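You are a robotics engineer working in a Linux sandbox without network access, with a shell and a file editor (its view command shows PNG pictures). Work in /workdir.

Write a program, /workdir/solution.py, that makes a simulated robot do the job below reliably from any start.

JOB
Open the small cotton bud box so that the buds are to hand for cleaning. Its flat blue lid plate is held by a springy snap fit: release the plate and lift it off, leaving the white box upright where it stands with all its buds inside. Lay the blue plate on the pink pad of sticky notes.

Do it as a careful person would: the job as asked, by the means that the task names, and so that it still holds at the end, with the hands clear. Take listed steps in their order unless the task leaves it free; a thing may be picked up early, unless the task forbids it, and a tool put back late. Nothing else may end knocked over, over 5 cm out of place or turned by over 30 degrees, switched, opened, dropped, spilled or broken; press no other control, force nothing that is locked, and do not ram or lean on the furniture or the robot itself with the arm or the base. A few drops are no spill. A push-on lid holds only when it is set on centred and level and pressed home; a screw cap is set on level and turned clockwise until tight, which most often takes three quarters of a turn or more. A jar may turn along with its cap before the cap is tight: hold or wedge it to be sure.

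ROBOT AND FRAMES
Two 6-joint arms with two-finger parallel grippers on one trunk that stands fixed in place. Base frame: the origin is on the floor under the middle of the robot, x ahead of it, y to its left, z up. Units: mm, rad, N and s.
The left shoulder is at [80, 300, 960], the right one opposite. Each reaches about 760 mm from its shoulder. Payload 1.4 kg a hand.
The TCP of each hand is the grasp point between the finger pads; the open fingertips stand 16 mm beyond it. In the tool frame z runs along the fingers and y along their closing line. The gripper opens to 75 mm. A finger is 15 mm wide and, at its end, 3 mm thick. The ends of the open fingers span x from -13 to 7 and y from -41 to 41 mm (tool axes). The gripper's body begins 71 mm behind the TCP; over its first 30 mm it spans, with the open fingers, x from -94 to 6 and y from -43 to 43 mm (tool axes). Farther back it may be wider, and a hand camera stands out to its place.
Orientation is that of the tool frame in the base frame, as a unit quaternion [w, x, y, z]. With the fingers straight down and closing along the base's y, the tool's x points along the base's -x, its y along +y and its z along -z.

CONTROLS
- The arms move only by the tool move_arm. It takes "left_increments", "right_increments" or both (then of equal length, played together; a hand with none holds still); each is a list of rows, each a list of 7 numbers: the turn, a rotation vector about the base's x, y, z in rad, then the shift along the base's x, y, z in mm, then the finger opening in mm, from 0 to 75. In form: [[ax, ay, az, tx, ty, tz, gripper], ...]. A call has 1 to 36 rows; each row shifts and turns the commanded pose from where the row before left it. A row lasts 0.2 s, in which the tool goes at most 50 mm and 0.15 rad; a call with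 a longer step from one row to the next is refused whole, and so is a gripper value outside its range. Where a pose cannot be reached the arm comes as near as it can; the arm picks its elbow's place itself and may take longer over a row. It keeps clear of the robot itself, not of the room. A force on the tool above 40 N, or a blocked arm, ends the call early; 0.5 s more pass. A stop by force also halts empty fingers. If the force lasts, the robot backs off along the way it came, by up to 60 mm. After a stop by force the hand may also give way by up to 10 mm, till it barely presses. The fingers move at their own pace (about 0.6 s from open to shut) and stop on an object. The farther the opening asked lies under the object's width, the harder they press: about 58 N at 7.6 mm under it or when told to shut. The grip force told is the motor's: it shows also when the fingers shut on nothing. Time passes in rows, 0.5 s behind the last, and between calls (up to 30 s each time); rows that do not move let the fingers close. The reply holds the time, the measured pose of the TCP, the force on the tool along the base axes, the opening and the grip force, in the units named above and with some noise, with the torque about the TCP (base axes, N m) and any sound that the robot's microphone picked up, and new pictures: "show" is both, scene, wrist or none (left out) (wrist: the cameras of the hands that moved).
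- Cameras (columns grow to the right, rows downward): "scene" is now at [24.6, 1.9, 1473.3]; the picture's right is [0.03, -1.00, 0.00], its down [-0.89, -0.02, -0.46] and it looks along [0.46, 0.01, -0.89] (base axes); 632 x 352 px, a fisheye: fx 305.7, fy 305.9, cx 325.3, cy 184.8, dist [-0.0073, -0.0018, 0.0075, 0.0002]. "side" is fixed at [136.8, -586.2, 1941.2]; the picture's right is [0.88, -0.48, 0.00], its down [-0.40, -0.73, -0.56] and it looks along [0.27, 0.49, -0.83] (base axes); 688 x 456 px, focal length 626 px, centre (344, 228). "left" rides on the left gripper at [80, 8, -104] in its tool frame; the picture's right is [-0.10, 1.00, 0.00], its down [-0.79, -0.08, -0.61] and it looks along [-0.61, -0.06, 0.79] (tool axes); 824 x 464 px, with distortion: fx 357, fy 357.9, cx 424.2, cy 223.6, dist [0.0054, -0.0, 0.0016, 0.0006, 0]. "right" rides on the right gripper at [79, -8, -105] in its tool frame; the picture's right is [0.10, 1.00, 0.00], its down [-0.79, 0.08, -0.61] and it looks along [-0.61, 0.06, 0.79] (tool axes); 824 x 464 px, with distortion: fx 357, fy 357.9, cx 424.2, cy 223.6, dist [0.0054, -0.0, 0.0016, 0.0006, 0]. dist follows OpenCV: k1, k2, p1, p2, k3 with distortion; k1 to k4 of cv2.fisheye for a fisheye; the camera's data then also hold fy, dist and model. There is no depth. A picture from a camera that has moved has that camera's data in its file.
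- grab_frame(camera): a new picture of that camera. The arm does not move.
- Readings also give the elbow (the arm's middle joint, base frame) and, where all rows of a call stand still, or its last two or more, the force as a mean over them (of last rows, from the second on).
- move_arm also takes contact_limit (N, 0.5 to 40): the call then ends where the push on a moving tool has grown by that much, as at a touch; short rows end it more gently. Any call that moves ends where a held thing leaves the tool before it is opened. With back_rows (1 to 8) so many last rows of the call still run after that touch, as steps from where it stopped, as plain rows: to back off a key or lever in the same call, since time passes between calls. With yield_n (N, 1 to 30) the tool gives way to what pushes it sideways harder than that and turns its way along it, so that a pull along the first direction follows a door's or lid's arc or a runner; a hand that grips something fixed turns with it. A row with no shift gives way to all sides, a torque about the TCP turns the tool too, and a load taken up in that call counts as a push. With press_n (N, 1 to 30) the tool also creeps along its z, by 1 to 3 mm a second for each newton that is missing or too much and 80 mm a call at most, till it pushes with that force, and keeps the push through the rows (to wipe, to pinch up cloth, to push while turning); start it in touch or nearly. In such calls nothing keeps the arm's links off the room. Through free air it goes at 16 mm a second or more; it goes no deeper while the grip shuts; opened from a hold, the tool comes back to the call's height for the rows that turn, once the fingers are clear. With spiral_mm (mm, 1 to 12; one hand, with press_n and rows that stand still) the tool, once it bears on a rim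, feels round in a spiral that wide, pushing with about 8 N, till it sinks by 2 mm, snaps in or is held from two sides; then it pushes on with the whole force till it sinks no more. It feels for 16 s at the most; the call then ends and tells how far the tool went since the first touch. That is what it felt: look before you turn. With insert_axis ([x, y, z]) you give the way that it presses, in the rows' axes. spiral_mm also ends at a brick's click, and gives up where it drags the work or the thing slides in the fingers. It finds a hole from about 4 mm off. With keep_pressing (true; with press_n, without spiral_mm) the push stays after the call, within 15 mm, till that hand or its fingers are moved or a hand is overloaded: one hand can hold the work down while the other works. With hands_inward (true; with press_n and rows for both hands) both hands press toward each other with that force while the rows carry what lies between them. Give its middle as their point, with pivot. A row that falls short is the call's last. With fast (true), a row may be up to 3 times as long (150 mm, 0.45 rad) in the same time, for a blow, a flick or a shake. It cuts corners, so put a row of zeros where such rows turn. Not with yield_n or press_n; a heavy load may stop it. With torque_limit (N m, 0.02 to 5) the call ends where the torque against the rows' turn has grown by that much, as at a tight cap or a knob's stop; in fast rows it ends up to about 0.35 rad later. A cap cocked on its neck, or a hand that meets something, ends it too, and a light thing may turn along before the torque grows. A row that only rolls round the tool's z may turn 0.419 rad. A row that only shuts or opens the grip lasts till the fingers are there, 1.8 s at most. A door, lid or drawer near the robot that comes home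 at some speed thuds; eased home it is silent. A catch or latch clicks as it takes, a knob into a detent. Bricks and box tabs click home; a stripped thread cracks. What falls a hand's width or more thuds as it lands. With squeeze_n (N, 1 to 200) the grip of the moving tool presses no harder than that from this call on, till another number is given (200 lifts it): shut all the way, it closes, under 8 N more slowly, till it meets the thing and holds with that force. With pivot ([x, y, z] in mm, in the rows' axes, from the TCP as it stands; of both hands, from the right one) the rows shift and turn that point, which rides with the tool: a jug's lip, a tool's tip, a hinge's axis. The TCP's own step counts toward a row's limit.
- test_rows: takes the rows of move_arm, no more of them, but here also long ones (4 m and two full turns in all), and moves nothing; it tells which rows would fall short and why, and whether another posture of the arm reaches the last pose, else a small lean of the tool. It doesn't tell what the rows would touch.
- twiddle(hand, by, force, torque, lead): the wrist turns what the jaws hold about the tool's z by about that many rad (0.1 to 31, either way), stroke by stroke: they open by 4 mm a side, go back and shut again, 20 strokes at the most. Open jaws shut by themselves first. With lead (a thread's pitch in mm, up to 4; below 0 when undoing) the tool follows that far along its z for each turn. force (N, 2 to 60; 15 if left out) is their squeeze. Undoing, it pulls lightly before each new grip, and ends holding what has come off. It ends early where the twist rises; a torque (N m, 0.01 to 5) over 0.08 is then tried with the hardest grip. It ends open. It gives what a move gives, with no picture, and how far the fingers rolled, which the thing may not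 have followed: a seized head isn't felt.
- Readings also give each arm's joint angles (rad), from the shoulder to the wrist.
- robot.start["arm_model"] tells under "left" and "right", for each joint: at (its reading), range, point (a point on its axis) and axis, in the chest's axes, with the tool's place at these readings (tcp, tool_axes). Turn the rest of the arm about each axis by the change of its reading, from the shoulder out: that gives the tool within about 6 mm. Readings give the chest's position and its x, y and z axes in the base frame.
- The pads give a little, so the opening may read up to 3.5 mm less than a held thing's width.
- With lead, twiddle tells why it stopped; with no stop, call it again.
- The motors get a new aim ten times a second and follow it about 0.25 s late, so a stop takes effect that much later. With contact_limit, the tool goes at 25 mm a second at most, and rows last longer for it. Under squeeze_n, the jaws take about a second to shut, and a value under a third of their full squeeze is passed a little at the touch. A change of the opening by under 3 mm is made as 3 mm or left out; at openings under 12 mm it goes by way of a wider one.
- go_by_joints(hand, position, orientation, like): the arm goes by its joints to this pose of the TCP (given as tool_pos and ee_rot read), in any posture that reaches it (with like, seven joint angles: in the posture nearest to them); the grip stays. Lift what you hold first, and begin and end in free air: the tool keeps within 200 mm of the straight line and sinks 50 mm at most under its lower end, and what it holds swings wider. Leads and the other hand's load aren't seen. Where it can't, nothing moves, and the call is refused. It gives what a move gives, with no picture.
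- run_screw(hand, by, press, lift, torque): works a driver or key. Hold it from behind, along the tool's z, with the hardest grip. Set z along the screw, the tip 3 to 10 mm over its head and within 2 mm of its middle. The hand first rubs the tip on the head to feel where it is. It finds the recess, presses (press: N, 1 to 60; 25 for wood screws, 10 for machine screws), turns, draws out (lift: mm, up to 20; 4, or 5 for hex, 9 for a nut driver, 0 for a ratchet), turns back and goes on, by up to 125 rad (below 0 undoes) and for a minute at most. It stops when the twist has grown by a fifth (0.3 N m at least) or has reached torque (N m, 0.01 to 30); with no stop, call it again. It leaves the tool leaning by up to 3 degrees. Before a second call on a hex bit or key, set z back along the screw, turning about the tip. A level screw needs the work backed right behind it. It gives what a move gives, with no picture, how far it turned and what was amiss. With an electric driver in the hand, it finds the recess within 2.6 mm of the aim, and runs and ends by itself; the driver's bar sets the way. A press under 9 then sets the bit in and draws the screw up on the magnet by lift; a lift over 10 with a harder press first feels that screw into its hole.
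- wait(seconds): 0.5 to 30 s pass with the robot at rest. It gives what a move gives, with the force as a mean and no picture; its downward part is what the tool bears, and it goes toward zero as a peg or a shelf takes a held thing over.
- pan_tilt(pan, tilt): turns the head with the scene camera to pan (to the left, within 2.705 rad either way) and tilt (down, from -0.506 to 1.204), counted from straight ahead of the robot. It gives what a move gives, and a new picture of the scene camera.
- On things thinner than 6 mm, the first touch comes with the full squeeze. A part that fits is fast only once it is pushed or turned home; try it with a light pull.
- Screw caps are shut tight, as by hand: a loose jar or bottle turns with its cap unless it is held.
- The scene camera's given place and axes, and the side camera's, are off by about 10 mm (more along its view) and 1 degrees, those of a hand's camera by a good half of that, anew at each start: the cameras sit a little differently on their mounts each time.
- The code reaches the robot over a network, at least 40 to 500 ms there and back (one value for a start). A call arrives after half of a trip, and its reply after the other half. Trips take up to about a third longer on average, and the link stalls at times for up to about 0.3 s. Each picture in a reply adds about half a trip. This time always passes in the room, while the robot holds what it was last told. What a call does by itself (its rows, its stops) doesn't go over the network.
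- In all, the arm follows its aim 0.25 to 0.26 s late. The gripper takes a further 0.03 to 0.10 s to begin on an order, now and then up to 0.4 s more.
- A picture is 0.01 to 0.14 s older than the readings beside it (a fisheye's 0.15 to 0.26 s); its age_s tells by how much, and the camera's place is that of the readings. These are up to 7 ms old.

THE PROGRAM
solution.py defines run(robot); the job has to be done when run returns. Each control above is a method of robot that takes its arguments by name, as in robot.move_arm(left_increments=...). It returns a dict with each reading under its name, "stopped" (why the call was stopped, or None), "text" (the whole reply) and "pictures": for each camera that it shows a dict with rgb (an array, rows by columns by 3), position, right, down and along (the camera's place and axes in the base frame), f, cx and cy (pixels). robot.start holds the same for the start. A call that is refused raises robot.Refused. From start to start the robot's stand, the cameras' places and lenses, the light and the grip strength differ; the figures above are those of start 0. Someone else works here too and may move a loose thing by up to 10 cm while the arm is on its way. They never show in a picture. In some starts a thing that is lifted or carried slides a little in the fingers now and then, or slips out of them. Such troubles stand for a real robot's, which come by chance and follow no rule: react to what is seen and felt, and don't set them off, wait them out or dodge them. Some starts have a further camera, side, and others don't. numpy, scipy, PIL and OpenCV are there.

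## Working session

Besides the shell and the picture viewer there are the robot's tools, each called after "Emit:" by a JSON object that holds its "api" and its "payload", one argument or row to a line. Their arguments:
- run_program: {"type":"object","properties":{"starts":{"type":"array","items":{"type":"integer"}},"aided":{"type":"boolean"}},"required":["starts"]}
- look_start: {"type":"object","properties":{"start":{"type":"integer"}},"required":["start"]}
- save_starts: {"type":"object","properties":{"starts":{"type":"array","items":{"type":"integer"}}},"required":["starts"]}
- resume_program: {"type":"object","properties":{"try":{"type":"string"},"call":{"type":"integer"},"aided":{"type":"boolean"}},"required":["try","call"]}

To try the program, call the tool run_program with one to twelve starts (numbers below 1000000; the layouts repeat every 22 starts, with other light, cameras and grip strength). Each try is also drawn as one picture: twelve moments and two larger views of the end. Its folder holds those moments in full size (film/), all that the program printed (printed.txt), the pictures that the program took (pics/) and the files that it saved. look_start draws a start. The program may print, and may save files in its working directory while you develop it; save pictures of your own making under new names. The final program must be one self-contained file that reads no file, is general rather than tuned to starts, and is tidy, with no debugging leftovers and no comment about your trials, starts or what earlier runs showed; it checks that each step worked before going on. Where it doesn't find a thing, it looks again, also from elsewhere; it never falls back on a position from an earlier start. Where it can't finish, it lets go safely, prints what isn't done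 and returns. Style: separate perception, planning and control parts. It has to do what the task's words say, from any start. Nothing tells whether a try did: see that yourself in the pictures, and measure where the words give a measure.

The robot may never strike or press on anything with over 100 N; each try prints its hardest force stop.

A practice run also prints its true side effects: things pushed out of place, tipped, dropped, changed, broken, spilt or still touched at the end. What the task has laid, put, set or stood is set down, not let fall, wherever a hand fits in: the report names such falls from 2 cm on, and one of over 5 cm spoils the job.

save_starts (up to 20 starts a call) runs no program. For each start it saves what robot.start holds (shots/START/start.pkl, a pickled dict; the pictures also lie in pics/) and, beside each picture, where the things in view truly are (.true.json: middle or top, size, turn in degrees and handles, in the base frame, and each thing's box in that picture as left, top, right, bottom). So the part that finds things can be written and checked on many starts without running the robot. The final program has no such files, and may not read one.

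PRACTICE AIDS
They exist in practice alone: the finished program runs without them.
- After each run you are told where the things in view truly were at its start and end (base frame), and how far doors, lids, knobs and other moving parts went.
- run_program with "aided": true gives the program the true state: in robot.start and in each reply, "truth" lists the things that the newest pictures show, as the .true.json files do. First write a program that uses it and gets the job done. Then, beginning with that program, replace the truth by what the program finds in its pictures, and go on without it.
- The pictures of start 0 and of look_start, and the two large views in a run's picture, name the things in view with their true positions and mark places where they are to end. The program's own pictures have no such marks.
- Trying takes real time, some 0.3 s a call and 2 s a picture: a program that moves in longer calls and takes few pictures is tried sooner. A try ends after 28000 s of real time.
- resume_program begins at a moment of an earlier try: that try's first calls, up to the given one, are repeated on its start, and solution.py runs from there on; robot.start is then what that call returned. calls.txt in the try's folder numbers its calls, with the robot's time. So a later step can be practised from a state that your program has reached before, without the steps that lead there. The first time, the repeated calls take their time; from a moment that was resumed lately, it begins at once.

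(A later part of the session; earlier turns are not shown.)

```bash
cd /workdir && cat mk.sh && wc -l src/*.py && cat src/d_plan.py src/e_job.py
```

```text
# mk.sh [verbosity | final]
cd /workdir; cat src/a_geom.py src/b_perc.py src/c_arm.py src/d_plan.py src/e_job.py > solution.py
if [ "$1" != final ]; then sed "s/VERBOSE/${1:-1}/" src/z_dev.py >> solution.py; [ -n "$2" ] && cat $2 >> solution.py; fi
python -c "import ast;ast.parse(open('solution.py').read());import solution"
   88 src/a_geom.py
  329 src/b_perc.py
  183 src/c_arm.py
  137 src/d_plan.py
  384 src/e_job.py
    9 src/x_clamp.py
   17 src/x_droop.py
   57 src/x_drop.py
   17 src/x_force.py
   28 src/x_move.py
    7 src/x_trace.py
   86 src/z_dev.py
 1342 total
# ---------------------------------------------------------------- planning
# Places are those of the fingertips. Unless told otherwise, they are in the frame of the thing worked on.
# `side` is 1 for the left hand and -1 for the right one. Angles are in degrees.

ATTEMPTS = 6
HEAD_POSES = [(0.0, 0.85), (0.4, 0.85), (-0.4, 0.85), (0.0, 0.6), (0.0, 1.1)]  # pan and tilt, rad
MOST_SKEW = 13.0  # a level thing that seems to slant by more has been seen wrongly
LEAST_BOX_LEVEL = 65.0  # above the pad; the hand camera hangs under the level fingers

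WALL_PITCH = 9.0
WALL_GRIP_X = LID_FRONT + 3.5  # the tapered fingers reach the walls and still pass under the plate's corners
WALL_GRIP_WIDTHS = BOX_WIDTH + np.array([0, 0.25, 0.25, 0.35, 0.35])  # grip by grip; a wider one clamps the plate too

PRY_X, PRY_Z = -2.0, -13.0
PRY_ANGLES = [(2, 54, 78), (2, 50, 76), (2, 46, 74), (2, 42, 70)]  # pitch, yaw and roll
PRY_FAR_VIEWS = [(-115, 10, 90), (-140, -10, 80), (-125, 50, 110)]
PRY_NEAR_VIEWS = [(-55, 20, 60), (-70, 10, 70), (-80, 30, 60)]
PRY_STEPS = [(5, 16), (9, 17), (13, 20), (17, 23), (21, 25)]  # an opening, and the one that props a plate freed by then
PRY_LOADS = [(6.0, 2.5), (6.8, 3.5), (6.8, 4.5)]  # N, pry by pry: the box on its support, the prier on the wall
PRY_LEVER = 0.036  # m, from the box's middle to where the brim is lifted
MOST_PROP_SLANT = 7.0  # round a steeper plate, the fingertip on the low side would pinch the box's wall as well

LIGHT_SQUEEZE, FIRM_SQUEEZE, PIVOT_SQUEEZE = 14, 45, 5  # N
LEAST_BITE = 3.5  # held with less, the plate may spring out of the fingers
LANDING_PITCH = 42.0  # keeps the hand camera above the desk
LANDING_LOOKOUT = (-55, 0, 80)  # even a plate that hangs straight down clears the pad
HIDING_TILT = 68.0  # from there, a steeper plate hides the pad

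# A grasp of the plate by its long edges: the hand's pitch, where it first looks from, and its stroke.
# The one from the front stays short of where the prier props the plate.
Grasp = namedtuple("Grasp", "pitch lookout stroke")
FROM_FRONT = Grasp(16.0, (-66, 0, 26), [(-61, 0, 22), (-41, 0, 2), (-29, 0, -10)])
FROM_ABOVE = Grasp(46.0, (-45, 0, 45), [(-35, 0, 38), (-20, 0, 11), (-10, 0, -7)])


def choose_holder(lid):
    """The left hand holds, unless the box stands on the robot's right."""
    return "left" if lid[1, 3] > -40 else "right"


def rest_poses(side):
    """Base frame: the way up from the start, and poses aside of the work that show the fingertips against the wall."""
    way_up = tip_pose((421, 300 * side, 963), 70)
    angles = [(15, -10), (8, 5), (20, -20)]
    return way_up, [tip_pose((574, 227 * side, 1071), pitch, yaw * side) for pitch, yaw in angles]


def viewpoints(frame, places):
    """Poses from which the hand camera sees a thing, each turned towards it. A place is (back, aside, up, pitch)."""
    return [levelled(frame) @ tip_pose((-back, aside, up), pitch, -np.degrees(np.arctan2(aside, back + 130)))
            for back, aside, up, pitch in places]


def far_views(frame):
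    places = [(180, 0, 80, 42), (180, 0, 60, 35), (170, 50, 70, 38), (170, -50, 70, 38), (220, 0, 40, 28)]
    return viewpoints(frame, places)


def near_views(frame):
    return viewpoints(frame, [(115, 0, 55, 33), (125, 0, 55, 28), (125, 25, 55, 28), (125, -25, 55, 28)])


def steep_views(frame):
    return viewpoints(frame, [(80, 0, 80, 50), (110, 0, 115, 52), (80, 35, 85, 50), (80, -35, 85, 50), (90, 0, 70, 44)])


def side_views(frame, side):
    """Like viewpoints, but looking past the thing, so that a carried plate does not hide it."""
    places = [(80, 115, 80, 50), (110, 125, 115, 52), (80, -115, 80, 50), (90, 95, 70, 44)]
    return [levelled(frame) @ tip_pose((-back, aside * side, up), pitch) for back, aside, up, pitch in places]


def search_views(pad, box):
    """They show the desk round the pad, and then the box's support."""
    over_desk = [(130, 0, 120, 64), (130, 90, 120, 64), (130, -90, 120, 64), (170, 0, 90, 55)]
    return viewpoints(pad, over_desk) + viewpoints(box, [(170, 0, 80, 42)])


def rolled_views(prier, lid, places):
    """Like viewpoints, for the rolled hand of the prier. A place is (along the box, out from its middle, up)."""
    side = prier.side
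    return [levelled(lid) @ tip_pose((x, out * side, z), 12, -52 * side, -75 * side) for x, out, z in places]


def wall_stroke(x):
    """Start, check and end of the way to the grip on the walls. It passes over the support's rim and ends on it."""
    return [(LID_FRONT - 28, 0, 14 - BOX_HEIGHT), (LID_FRONT - 5, 0, 3 - BOX_HEIGHT), (x, 0, -0.5 - BOX_HEIGHT)]


def pry_poses(prier, lid):
    """Gives the prier's pose for a place (along the box, out from its middle, up): the fingers lie one above
    the other and point as squarely at the long wall as the arm's reach allows."""
    def poser(pitch, yaw, roll):
        return lambda x, out, z: tip_pose((x, out * prier.side, z), pitch, -yaw * prier.side, -roll * prier.side)

    for angles in PRY_ANGLES:
        if prier.can_reach(lid @ poser(*angles)(PRY_X, LID_SIDE - 4, PRY_Z), 10):
            return poser(*angles)
    raise Setback("the box's long wall is out of reach")


def bite(tool, lid):
    """How far the higher of the two fingertips reaches under the top of the plate."""
    return -within(lid, apply(tool, [FINGERTIP + (0, side * LID_SIDE, 0) for side in (-1, 1)]))[:, 2].max()


def choose_grip(arms, lid):
    """The arm, and the plate's pose from the end to be taken, for a plate that lies about."""
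    ends = [end for end in (lid, lid @ pose(rotation=turn([0, 0, np.pi]))) if end[0, 0] > -0.25]

    def awkwardness(way):
        arm, end = way
        return abs(arm.side * (np.arctan2(end[1, 0], end[0, 0]) - end[1, 3] / 400) + 0.7)

    for arm, end in sorted(((arm, end) for arm in arms for end in ends), key=awkwardness):
        if arm.can_reach(end @ tip_pose(FROM_ABOVE.stroke[-1], FROM_ABOVE.pitch)):
            return arm, end
    raise Setback("the plate lies out of reach")


def landing_place(arm, pad):
    """Where the plate is to lie: square with the pad if the arm reaches that, else turned as suits the arm."""
    turned = [pose(pad[:3, 3], turn([0, 0, np.radians(-yaw * arm.side)])) for yaw in (0, 15, 30, 45)]
    for place in [pad] + turned:
        if all(arm.can_reach(place @ tip_pose((-10, 0, z), FROM_ABOVE.pitch)) for z in (0, 60)):
            return place
    raise Setback("the pad lies out of reach")


def landing_arc(grasp, tilt):
    """The way down from where a tilted plate meets the pad; its lower end does not slide while it tips level."""
    pivot = PAD.size[0] / 2 + 3
    reach = pivot - grasp.stroke[-1][0] + tilt / 7  # the steeper the plate, the nearer to its very end it bears
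    angles = np.radians(np.linspace(tilt, 0, round(tilt / 12) + 1))
    return np.column_stack([pivot - reach * np.cos(angles), 0 * angles, reach * np.sin(angles) - 1])


# --------------------------------------------------------------------- job

class Job:
    NARROWEST = 58.0  # the opening asked for in each grip

    def __init__(self, robot):
        self.link = Link(robot)
        self.arms = [Arm(self.link, hand) for hand in ("left", "right")]
        self.holder, self.prier = self.arms
        self.ready = False
        self.pries = 0
        self.box = None    # the pose of its lid when shut
        self.pad = None    # its pose as last seen
        self.grasp = None  # in which the plate is carried

    def latched(self):
        """The snap fit pops as it lets go, and snaps as it takes again."""
        heard = [sound for sound in self.link.sounds if sound in ("pop", "snap")]
        return heard[-1:] != ["pop"]

    def plate_in_fingers(self):
        return LID.size[1] - 4 < self.holder.read("grip_width") < LID.size[1] + 3

    def carrying(self):
        return self.grasp is not None and self.plate_in_fingers()

    def give_holding_to(self, hand):
        self.holder, self.prier = sorted(self.arms, key=lambda arm: arm.hand != hand)
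        self.holder.grip(OPEN)

    # Looking

    def survey(self, thing):
        """A thing's rough pose, from the first turn of the head that shows it."""
        for pan, tilt in HEAD_POSES:
            found = spot(self.link.look_round(pan, tilt), thing)
            if found is not None:
                return found
        raise Setback(f"the head's camera does not find the {thing.name}")

    def search(self):
        """The loose plate's rough pose. On its back it shows only a thin blue rim, too thin for the head's camera."""
        try:
            return self.survey(LID)
        except Setback:
            holder = self.holder
        for target in search_views(self.pad, self.box):
            if holder.can_reach(target):
                holder.move(target, learn=True)
                found = spot(holder.look(), LID, least_fill=0.1)
                if found is not None:
                    self.withdraw(holder)
                    return found
        raise Setback("no camera finds the plate")

    def inspect(self, arm, thing, guess, views, degrees, millimetres, level=True):
        """A thing's pose as this hand sees it, from the first of the views that shows it."""
        for target in views:
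            if arm.can_reach(target):
                arm.move(target, learn=True)
                found = locate(arm.look(), thing, guess, degrees, millimetres)
                if found is not None and not level:
                    return found
                if found is not None and slant(found) < MOST_SKEW:
                    return arm.level_by(found)
        raise Setback(f"the {arm.hand} hand's camera does not find the {thing.name}")

    def measure(self, lid, leeway):
        """The lid's pose from close by: by its outline from above, by its front edge from below."""
        view = self.holder.look()
        above = within(lid, view.eye)[2] > 15
        found = locate(view, LID, lid, 3, leeway / 2) if above else front_edge(view, lid, leeway)
        if found is None or distance(found, lid) > leeway + 5:
            raise Setback("the plate is not where it was")
        return found

    def sight_on_box(self, lid):
        lid = self.inspect(self.holder, LID, lid, far_views(lid), 6, 35)
        return self.inspect(self.holder, LID, lid, near_views(lid), (2, 2, 3), 10)

    def sight_on_pad(self, pad):
        for degrees, millimetres in (((5, 5, 10), 45), ((2, 2, 3), 10)):
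            views = side_views(landing_place(self.holder, pad), self.holder.side)
            pad = self.inspect(self.holder, PAD, pad, views, degrees, millimetres)
        return pad

    def find_pad(self):
        """Looks for the pad where it was last seen, and failing that all round."""
        try:
            self.pad = self.sight_on_pad(self.pad)
        except Setback:
            if not self.carrying():
                raise
            self.withdraw(self.holder)
            self.pad = self.sight_on_pad(self.survey(PAD))

    # Getting ready, getting near and getting clear

    def raise_arms(self):
        for arm in self.arms:
            way_up, rests = rest_poses(arm.side)
            arm.move(way_up, learn=True)
            for rest in rests:
                arm.move(rest, learn=True)
                shift = camera_shift(arm.look(), arm.tool(), arm.read("grip_width"))
                if shift is not None:
                    arm.camera_shift = shift
                    break
        self.ready = True

    def approach(self, lid, pitch, stroke):
        """Brings the holder's open fingers round the lid's near end. Gives the lid's pose as last seen.

        The first part of the stroke is repeated, with a better aim each time, until the camera shows it to be
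        true; only then does it go on to its end. Coming always the same way, the joints' play does no harm.
        """
        holder, aim, (start, check, end) = self.holder, np.zeros(3), np.array(stroke, float)
        for count, tolerance in enumerate(np.linspace(1.0, 2.5, 8)):
            holder.move(lid @ tip_pose(start + aim, pitch), 10)
            holder.move(lid @ tip_pose(check + aim, pitch), 4)
            aim = aim + (check - within(lid, holder.tip())) / min(count + 1, 3)
            seen = self.measure(lid, 12)
            turned = np.linalg.norm(turn_between(lid, seen)) > np.radians(2.5)
            lid, off = seen, within(seen, holder.tip()) - check
            if abs(off[1]) < tolerance and np.linalg.norm(off) < tolerance + 2.5 and not turned:
                holder.slide(lid[:3, :3] @ (end - check - off * (1, 0, 1)), 2.5)
                return lid
        raise Setback("the fingers cannot be centred on the plate")

    def withdraw(self, arm):
        """Back along the fingers, up, and aside."""
        rest = rest_poses(arm.side)[1][0]
        if distance(arm.reading(), rest) < 40:
            return
        if arm.tip()[2] < 990:
            back = nudged(arm.tool(), -40 * arm.tool()[:3, 2] + (0, 0, 8))
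            up = nudged(back, (-20, 0, max(990 - apply(back, FINGERTIP)[2], 0) / 2))
            for target, step in ((back, 8), (up, 15)):
                if arm.can_reach(target):
                    arm.move(target, step)
        if arm.can_reach(rest):
            arm.move(rest)
        else:
            arm.swing(rest)

    def get_clear(self):
        """Takes the hands off everything but a plate that is safely held."""
        self.withdraw(self.prier)
        if not self.carrying():
            self.grasp = None
            self.holder.grip(OPEN)
            self.withdraw(self.holder)

    # Releasing the plate

    def sight_with_prier(self, lid):
        """The lid as the prier sees it, and the prier's poses for it. Leaves the prier waiting beside the box."""
        prier = self.prier
        prier.grip(0)
        lid = self.inspect(prier, LID, lid, rolled_views(prier, lid, PRY_FAR_VIEWS), (6, 6, 10), 45)
        if lid[2, 3] - self.pad[2, 3] < LEAST_BOX_LEVEL:
            raise Setback("the box stands too low for the hand camera to pass")
        poser = pry_poses(prier, lid)
        lid = self.inspect(prier, LID, lid, [lid @ poser(*place) for place in PRY_NEAR_VIEWS], (2, 2, 3), 12)
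        poser = pry_poses(prier, lid)
        prier.move(lid @ poser(PRY_X, 105, 25), learn=True)
        return lid, poser

    def grip_walls(self, lid):
        """Grips the box at its near end by the walls alone. Gives the lid's pose before and after."""
        holder = self.holder
        holder.move(lid @ tip_pose((LID_FRONT - 26, 0, 2), WALL_PITCH), 12, learn=True)
        before = lid = self.measure(lid, 20)
        x = WALL_GRIP_X
        for widest in WALL_GRIP_WIDTHS:
            lid = self.measure(self.approach(lid, WALL_PITCH, wall_stroke(x)), 8)
            x = within(lid, holder.tip())[0]
            width = holder.grip(self.NARROWEST, 12, rows=4)
            if BOX_WIDTH - 1.4 < width < widest and holder.grip(self.NARROWEST - 3, rows=3) > BOX_WIDTH - 2.2:
                return before, nudged(lid, lid[:3, 1] * within(lid, holder.tip())[1])
            x += -1.7 if width >= widest else 1.5
            holder.grip(OPEN)
        raise Setback("the fingers get no hold on the box's walls")

    def brace(self, lid, at_wall, weight, preload):
        """The holder leans the box on its support, most on the pried side; the hands press against each other."""
        inward, ahead = -self.prier.side * lid[:3, 1], -self.prier.side * lid[:3, 0]
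        self.prier.bear(at_wall, preload / 2 * inward)
        force, moment = (0, 0, -weight) - preload * inward, weight * PRY_LEVER * ahead
        self.holder.bear(nudged(self.holder.tool(), spin=np.radians(1) * ahead), force, moment)
        self.prier.bear(at_wall, preload * inward)

    def ease(self, lid, preload):
        inward = -self.prier.side * lid[:3, 1]
        self.prier.bear(self.prier.tool(), preload / 2 * inward)
        self.holder.bear(self.holder.tool())
        self.prier.bear(self.prier.tool())

    def pry(self, lid, poser):
        """Opens the prier's fingers under the brim until the plate pops and stands propped up."""
        prier, at_wall = self.prier, lid @ poser(PRY_X, LID_SIDE - 1, PRY_Z)
        weight, preload = PRY_LOADS[min(self.pries, len(PRY_LOADS) - 1)]
        self.pries += 1
        prier.move(lid @ poser(PRY_X, 70, 8), 15, learn=True)
        prier.move(lid @ poser(PRY_X, LID_SIDE + 10, PRY_Z), 5)
        prier.move(at_wall, 3)
        self.brace(lid, at_wall, weight, preload)
        for opening, prop in PRY_STEPS:
            prier.grip(opening)
            if not self.latched():
                prier.grip(prop)
                self.ease(lid, preload)
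                return
        prier.grip(0)
        self.ease(lid, preload)
        prier.move(lid @ poser(PRY_X, LID_SIDE + 18, PRY_Z + 8), 4)
        raise Setback("the snap fit does not let go")

    def lower_prop(self, lid):
        """Lets the propped plate down until it slants only a little. Gives its pose."""
        self.holder.move(lid @ tip_pose(FROM_FRONT.lookout, FROM_FRONT.pitch), 10, learn=True)
        for _ in range(5):
            lid = self.measure(lid, 25)
            if slant(lid) < MOST_PROP_SLANT:
                return lid
            self.prier.grip(max(self.prier.opening - np.clip(slant(lid) - 5, 3.2, 5), 0))
        raise Setback("the plate stays too steep to be taken")

    def release(self, lid):
        """Frees the plate and lets go of the box. Gives the pose of the plate, which rests on the prier."""
        self.give_holding_to(choose_holder(lid))
        holder = self.holder
        prier_lid, poser = self.sight_with_prier(lid)
        lid = self.sight_on_box(prier_lid)
        if np.linalg.norm(lid[:2, 3] - prier_lid[:2, 3]) > 28:
            raise Setback("the box has been moved")
        self.box = lid
        before, lid = self.grip_walls(lid)
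        self.pry(prier_lid @ pose(within(before, lid[:3, 3]) * (1, 1, 0)), poser)
        holder.grip(OPEN)
        holder.move(nudged(holder.tool(), lid[:3, :3] @ (-20, 0, 4)), 4)
        lid = self.lower_prop(lid)
        if self.latched():
            raise Setback("the plate has snapped in again")
        return lid

    # Moving the plate

    def straddle(self, lid, grasp):
        """Brings the open fingers beside the long edges of the loose plate. Gives its pose."""
        self.holder.move(lid @ tip_pose(grasp.lookout, grasp.pitch), 10, learn=True)
        return self.approach(self.measure(lid, 25), grasp.pitch, grasp.stroke)

    def straddle_on_box(self, lid):
        """Does so until the camera shows that neither finger has come down on top of the plate."""
        for _ in range(4):
            lid = self.measure(self.straddle(lid, FROM_FRONT), 12)
            if bite(self.holder.tool(), lid) > LEAST_BITE + 1:
                return lid
        raise Setback("the fingers do not get round the plate")

    def grip_plate(self):
        self.holder.grip(self.NARROWEST, LIGHT_SQUEEZE, rows=4)
        if self.latched():
            raise Setback("the plate has snapped in again")
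        if not self.plate_in_fingers():
            self.holder.move(nudged(self.holder.tool(), (-8, 0, 8)), 3)
            raise Setback("the fingers missed the plate")

    def take_from_box(self, lid):
        """Lifts the loose plate, makes sure that it is well held and the box stays behind, and draws it back."""
        holder = self.holder
        lid = self.straddle_on_box(lid)
        self.grip_plate()
        gripped = holder.tool()
        holder.move(nudged(gripped, (0, 0, 24)), 3)
        view, expected = holder.look(), holder.tool() @ np.linalg.inv(gripped) @ lid
        seen = front_edge(view, expected, 15)
        lifted = expected if seen is None else seen
        if bite(holder.tool(), lifted) < LEAST_BITE:
            holder.move(gripped, 3)
            raise Setback("the fingers barely hold the plate")
        if not hangs_free(view, lifted):
            holder.move(gripped, 3)
            if abs(lid[2, 1]) < np.sin(np.radians(2)):  # it sits flush, so it is latched whatever was heard
                self.link.sounds.clear()
            raise Setback("the plate has not come free of the box")
        self.grasp = FROM_FRONT
        holder.grip(self.NARROWEST, FIRM_SQUEEZE)
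        carried = levelled(lid) @ tip_pose(np.add(FROM_FRONT.stroke[-1], (0, 0, 40)), FROM_FRONT.pitch - 3)
        holder.move(carried, 6)
        self.withdraw(self.prier)
        holder.move(nudged(carried, (-130, 0, 0)), 15)

    def take_from_desk(self, lid):
        """Takes up a plate that lies on the desk or on the pad."""
        arm, lid = choose_grip(self.arms, lid)
        self.give_holding_to(arm.hand)
        lid = self.inspect(arm, LID, lid, steep_views(lid), 10, 45, level=False)
        lid = self.inspect(arm, LID, lid, steep_views(lid), 5, 10, level=False)
        self.straddle(lid, FROM_ABOVE)
        self.grip_plate()
        self.grasp = FROM_ABOVE
        arm.grip(self.NARROWEST, FIRM_SQUEEZE)
        arm.move(nudged(arm.tool(), (0, 0, 40)), 6)

    def take_again(self):
        """Takes the loose plate from wherever it lies."""
        lid = self.search()
        if lid[2, 3] - self.pad[2, 3] > LEAST_BOX_LEVEL:
            self.give_holding_to(choose_holder(lid))
            lid = self.inspect(self.holder, LID, lid, far_views(lid), 8, 45, level=False)
        if lid[2, 3] - self.pad[2, 3] > LEAST_BOX_LEVEL:
            self.take_from_box(self.inspect(self.holder, LID, lid, near_views(lid), 5, 10, level=False))
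        else:
            self.withdraw(self.holder)
            self.take_from_desk(lid)

    def lay(self, place, on_pad=True):
        """Lowers the plate onto a place; in a light grip it tips level about its far end as that lands."""
        holder, grasp = self.holder, self.grasp
        pitch = max(grasp.pitch, LANDING_PITCH)
        holder.move(place @ tip_pose(LANDING_LOOKOUT, pitch), 12, learn=True)
        view = holder.look()
        if not self.carrying():
            raise Setback("the plate slipped out of the fingers")
        as_taken = holder.tool() @ np.linalg.inv(tip_pose(grasp.stroke[-1], grasp.pitch))
        tilt = pitch - grasp.pitch + droop(view, as_taken)
        if on_pad and tilt < HIDING_TILT and not pad_shows(view, place):
            raise Setback("the pad is no longer under the plate")
        arc = landing_arc(grasp, tilt)
        holder.move(place @ tip_pose(arc[0] + (0, 0, 11), pitch), 6, learn=True)
        holder.grip(self.NARROWEST, PIVOT_SQUEEZE)
        for point in arc:
            holder.move(place @ tip_pose(point, pitch), 4)
        self.grasp = None
        holder.grip(OPEN, rows=2)
        holder.move(nudged(holder.tool(), place[:3, :3] @ (-18, 0, 26)), 5)

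    def check(self, place):
        """Makes sure that the plate lies flat on the middle of the pad."""
        on_pad = place @ pose((0, 0, LID_HEIGHT))
        lid = self.inspect(self.holder, LID, on_pad, steep_views(place), (3, 3, 6), 15, level=False)
        if distance(lid, on_pad) > 18 or slant(lid) > 6 or not pad_round(self.holder.look(), lid):
            raise Setback("the plate does not lie on the pad")

    def attempt(self):
        """Does what is left of the job."""
        if not self.ready:
            self.raise_arms()
        self.get_clear()
        if self.latched():
            lid, self.pad = self.survey(LID), self.survey(PAD)
            self.take_from_box(self.release(lid))
        elif not self.carrying():
            self.take_again()
        self.find_pad()
        place = landing_place(self.holder, self.pad)
        self.lay(place)
        self.check(place)
        self.get_clear()

    def give_up(self):
        """Sets a carried plate down on the desk, where the pad was, and gets clear."""
        if self.carrying():
            self.lay(nudged(landing_place(self.holder, self.pad), (0, 0, -PAD.size[2])), on_pad=False)
        self.get_clear()


def run(robot):
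    job = Job(robot)
    for _ in range(ATTEMPTS):
        try:
            job.attempt()
        except Setback as setback:
            print(f"Setback: {setback}.")
        else:
            print("Done: the box is open and its plate lies on the pad.")
            return
    print("Not done: the box is still shut." if job.latched() else "Not done: the plate is off, but not on the pad.")
    try:
        job.give_up()
    except Setback as setback:
        print(f"The hands are not clear: {setback}.")
```

```bash
cd /workdir && cat src/a_geom.py src/c_arm.py; cat src/x_clamp.py src/x_trace.py; cat ed.py lg.sh
```

```text
"""Opens the cotton bud box and lays its blue lid plate on the pink pad.

One hand (the holder) grips the box by its walls, just under the plate. The other (the prier) sets its shut
fingers against a long wall and opens them, so that the upper one lifts the plate's brim out of the snap fit
and props it up. The holder then takes the plate by its edges and lays it on the pad.
"""
from collections import namedtuple

import cv2
import numpy as np
from scipy.ndimage import map_coordinates
from scipy.optimize import least_squares
from scipy.spatial.transform import Rotation


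class Setback(Exception):
    """A step did not work."""


# ---------------------------------------------------------------- geometry
# Poses are 4 x 4 matrices; lengths are in mm. A thing's frame lies in the middle of its top face,
# with x along its length, away from the robot.

LEVEL_TOOL = np.array([[0., 0., 1.], [0., 1., 0.], [-1., 0., 0.]])  # fingers ahead, camera below
FINGERTIP = np.array([5.0, 0.0, 16.0])  # midway between the fingers' corners on the camera's side (tool frame)
TIP_THICKNESS = 2.6
OPEN = 75.0


def pose(position=(0, 0, 0), rotation=np.eye(3)):
    result = np.eye(4)
    result[:3, :3], result[:3, 3] = rotation, position
    return result


def turn(vector):
    return Rotation.from_rotvec(vector).as_matrix()


def turn_between(start, end):
    """Rotation vector, in the outer frame, that leads from one pose to another."""
    return Rotation.from_matrix(end[:3, :3] @ start[:3, :3].T).as_rotvec()


def apply(frame, points):
    return np.asarray(points, float) @ frame[:3, :3].T + frame[:3, 3]


def within(frame, points):
    """Points of the outer frame, as seen from a pose."""
    return (np.asarray(points, float) - frame[:3, 3]) @ frame[:3, :3]


def nudged(frame, shift=(0, 0, 0), spin=(0, 0, 0)):
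    """The pose shifted along, and turned in place about, the outer frame's axes."""
    return pose(frame[:3, 3] + shift, turn(spin) @ frame[:3, :3])


def swung(frame, rotation, centre):
    """The pose turned about a point of the outer frame."""
    return pose(centre + rotation @ (frame[:3, 3] - centre), rotation @ frame[:3, :3])


def levelled(frame):
    return pose(frame[:3, 3], turn([0, 0, np.arctan2(frame[1, 0], frame[0, 0])]))


def slant(frame):
    """Degrees by which a thing is out of level."""
    return np.degrees(np.arccos(min(frame[2, 2], 1.0)))


def distance(first, second):
    return np.linalg.norm(first[:3, 3] - second[:3, 3])


def tip_pose(position, pitch, yaw=0.0, roll=0.0):
    """Tool pose with the fingertips at a place. Degrees: pitch below the level, yaw to the left, roll."""
    axes = Rotation.from_euler("ZYX", [yaw, pitch, roll], degrees=True).as_matrix() @ LEVEL_TOOL
    return pose(position - axes @ FINGERTIP, axes)


def block_corners(size):
    length, width, height = size
    return np.array([(a * length / 2, b * width / 2, z) for z in (0, -height)
                     for a, b in ((-1, -1), (1, -1), (1, 1), (-1, 1))])


# ----------------------------------------------------------------- control

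class Kinematics:
    """The six moving joints of one arm, from the robot's own model of it."""

    def __init__(self, start, hand):
        model = start["arm_model"][hand]
        self.used = [i for i, axis in enumerate(model["axis"]) if np.any(axis)]
        axes = np.array(model["axis"], float)[self.used]
        self.axes = axes / np.linalg.norm(axes, axis=1, keepdims=True)
        self.points = np.array(model["point"], float)[self.used]
        self.rest = np.array(model["at"], float)[self.used]
        self.low, self.high = np.array(model["range"], float)[self.used].T
        self.chest = pose(start["chest position"], np.array(start["chest axes"], float).T)
        self.tool = pose(model["tcp"], Rotation.from_matrix(np.array(model["tool_axes"]).T).as_matrix())

    def forward(self, angles):
        """Tool pose and its Jacobian."""
        frame, axes, points = self.chest, [], []
        for axis, point, rotation in zip(self.axes, self.points, turn(self.axes * (angles - self.rest)[:, None])):
            axes.append(frame[:3, :3] @ axis)
            points.append(apply(frame, point))
            frame = frame @ pose(point - rotation @ point, rotation)
        frame = frame @ self.tool
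        return frame, np.vstack([np.cross(axes, frame[:3, 3] - np.array(points)).T, np.array(axes).T])

    def inverse(self, target, angles):
        """Joint angles for a tool pose, sought from the given ones, and how far off they leave it."""
        scale = np.array([1, 1, 1, 200, 200, 200.0])
        for _ in range(40):
            frame, jacobian = self.forward(angles)
            error = scale * np.r_[target[:3, 3] - frame[:3, 3], turn_between(frame, target)]
            if np.linalg.norm(error) < 0.01:
                break
            jacobian = scale[:, None] * jacobian
            step = np.linalg.solve(jacobian.T @ jacobian + 4 * np.eye(6), jacobian.T @ error)
            angles = np.clip(angles + step * min(1, 0.3 / np.abs(step).max()), self.low, self.high)
        return angles, np.linalg.norm(error)


class Link:
    """The robot, with its newest readings and all that its microphone has heard."""

    def __init__(self, robot):
        self.robot, self.reply, self.sounds = robot, robot.start, []

    def call(self, name, **arguments):
        try:
            self.reply = {**self.reply, "stopped": None, **getattr(self.robot, name)(**arguments)}
        except self.robot.Refused as refusal:
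            raise Setback(f"{name} was refused ({refusal})") from None
        for line in self.reply["text"].splitlines():
            if line.startswith("heard:"):
                self.sounds += line.replace(",", " ").split()[1:]
        return self.reply

    def look_round(self, pan, tilt):
        self.call("pan_tilt", pan=pan, tilt=tilt)
        self.call("wait", seconds=0.5)
        return View(self.call("grab_frame", camera="scene")["pictures"]["scene"])


class Arm:
    """One arm with its gripper and camera.

    Each joint is commanded ahead by as much as its friction holds it back. The hand lies a few degrees from
    how it is read; `skew` holds that turn. Poses given to and by the methods are the hand's true ones.
    """

    FRICTION = np.array([4.5, 17.0, 11.0, 10.0, 7.0, 3.0]) / 1000  # rad
    STIFFNESS = np.array([80.0, 80.0, 80.0, 10.0, 10.0, 10.0])     # N m / rad

    def __init__(self, link, hand):
        self.link, self.hand = link, hand
        self.side = 1 if hand == "left" else -1
        self.model = Kinematics(link.reply, hand)
        self.command = self.reading()
        self.opening = OPEN
        self.camera_shift = np.zeros(3)
        self.skew = np.eye(3)
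        self.lag = np.array([-self.FRICTION, self.FRICTION])

    def read(self, name):
        return self.link.reply[f"{self.hand}_{name}"]

    def reading(self):
        w, x, y, z = self.read("ee_rot")
        return pose(self.read("tool_pos"), Rotation.from_quat([x, y, z, w]).as_matrix())

    def tip(self):
        return apply(self.reading(), FINGERTIP)

    def tool(self):
        return swung(self.reading(), self.skew, self.tip())

    def as_read(self, frame):
        return swung(frame, self.skew.T, apply(frame, FINGERTIP))

    def angles(self, reading):
        return self.model.inverse(reading, np.array(self.read("joint angles"))[self.model.used])[0]

    def look(self):
        picture = self.link.call("grab_frame", camera=self.hand)["pictures"][self.hand]
        return View(picture, self.tool() @ pose(self.camera_shift) @ np.linalg.inv(self.reading()))

    def level_by(self, frame):
        """Learns the skew from a level thing that was just seen at this pose. Gives the thing's true pose."""
        rotation = levelled(frame)[:3, :3] @ frame[:3, :3].T
        self.skew = rotation @ self.skew
        return swung(frame, rotation, self.tip())

    def send(self, commands, **options):
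        """Plays commanded poses, one a row."""
        rows, last = [], self.command
        for command in commands:
            spin, shift = turn_between(last, command), command[:3, 3] - last[:3, 3]
            parts = int(max(np.linalg.norm(spin) / 0.145, np.linalg.norm(shift) / 48)) + 1
            rows += [[*map(float, spin / parts), *map(float, shift / parts), self.opening]] * parts
            last = command
        for first in range(0, len(rows), 36):
            reply = self.link.call("move_arm", **{f"{self.hand}_increments": rows[first:first + 36]}, **options)
            if reply["stopped"]:
                self.command = self.reading()
                raise Setback(f"the {self.hand} arm was stopped ({reply['stopped']})")
        self.command = last

    def joint_path(self, target, step):
        """Joint angles along the straight way from where the tool is to a pose; None if it leaves the arm's reach."""
        start, target = self.reading(), self.as_read(target)
        path = [self.angles(start)]
        shift, spin = target[:3, 3] - start[:3, 3], turn_between(start, target)
        count = int(max(np.linalg.norm(shift), 250 * np.linalg.norm(spin)) / step) + 1
        for part in np.arange(1, count + 1) / count:
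            angles, error = self.model.inverse(nudged(start, part * shift, part * spin), path[-1])
            if error > 1:
                return None
            path.append(angles)

    def can_reach(self, target, spare=0.0):
        return self.joint_path(nudged(target, (spare, 0, 0)), 40) is not None

    def move(self, target, step=25.0, learn=False):
        """Straight to a pose, `step` mm a row. A move through free air can also tell how far the joints lag."""
        path = self.joint_path(target, step)
        if path is None:
            raise Setback(f"the {self.hand} hand cannot reach {np.round(target[:3, 3])}")
        side, commands = np.zeros(6), []
        for before, angles in zip(path, path[1:]):
            side = np.clip(side + (angles - before) / 0.0012, -1, 1)
            commands.append(self.model.forward(angles + self.lag.mean(0) + side * (self.lag[1] - self.lag[0]) / 2)[0])
        self.send(commands + commands[-1:])
        if learn:
            angles = self.angles(self.reading())
            behind = self.angles(self.command) - angles
            for joint in np.flatnonzero((np.abs(side) == 1) & ((angles - path[0]) * side > 0.005)):
                index = int(side[joint] > 0)
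                self.lag[index, joint] += np.clip(0.6 * (behind[joint] - self.lag[index, joint]), -0.006, 0.006)

    def swing(self, target):
        """To a pose by the joints, for where the straight way would leave their ranges."""
        start, end = self.angles(self.command), self.model.inverse(target, self.model.rest)[0]
        self.send([self.model.forward(start + (end - start) * part)[0] for part in np.linspace(0, 1, 25)[1:]])

    def slide(self, shift, step):
        """Shifts the command as it stands, so that a stroke goes on with the same lag and play in the joints."""
        count = int(np.linalg.norm(shift) / step) + 1
        self.send([nudged(self.command, np.multiply(shift, min(row / count, 1))) for row in range(1, count + 2)])

    def bear(self, target, force=(0, 0, 0), moment=(0, 0, 0)):
        """Commands a pose plus what makes the soft joints press there (N and N m, base axes)."""
        angles = self.angles(self.as_read(target))
        give = self.model.forward(angles)[1].T @ np.r_[np.array(force) / 1000, moment] / self.STIFFNESS
        start, end = self.angles(self.command), angles + self.lag.mean(0) + give
        self.send([self.model.forward(start + (end - start) * part)[0] for part in np.linspace(0, 1, 5)[1:]])

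    def grip(self, opening, squeeze=200, rows=1):
        """Sets the fingers; gives the opening that they come to."""
        self.opening = float(opening)
        self.send([self.command] * rows, squeeze_n=squeeze)
        return self.read("grip_width")



_gw=Job.grip_walls
def _grip_walls(self,lid):
    global WALL_GRIP_X, WALL_GRIP_WIDTHS
    keep=WALL_GRIP_X,WALL_GRIP_WIDTHS
    if self.pries==0: WALL_GRIP_X,WALL_GRIP_WIDTHS=-38.5,[69]*5
    try: return _gw(self,lid)
    finally: WALL_GRIP_X,WALL_GRIP_WIDTHS=keep
Job.grip_walls=_grip_walls


def _mv(r,arm,target,*a,**k):
    f=DEV.get('frame')
    if f is None or arm is not DEV['job'].holder: return
    log(f"    move {stamp()} want {within(f,apply(target,FINGERTIP))} {ypr(np.linalg.inv(f)@target)} got {within(f,arm.tip())} {ypr(np.linalg.inv(f)@arm.tool())} lag {(arm.lag*1000).round().astype(int).tolist()}")
wrap(Arm,'move',_mv)
def sub(f,a,b):
    f='/workdir/src/'+{'a':'a_geom','b':'b_perc','c':'c_arm','d':'d_plan','e':'e_job','z':'z_dev','x':'x_drop'}[f]+'.py'
    s=open(f).read(); assert s.count(a)==1,(f,a,s.count(a)); open(f,'w').write(s.replace(a,b))
# lg.sh run_dir [grep pattern]
grep -E "${2:-.}" runs/$1/log.txt | sed -E 's/ \| pad \[5[38]0, [27]0, 805\] y0 t0//; s/tub \[[67][38]0, [27]0, 853\] y0 t0 \| //; s/ +/ /g; s/\[ /[/g'
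```

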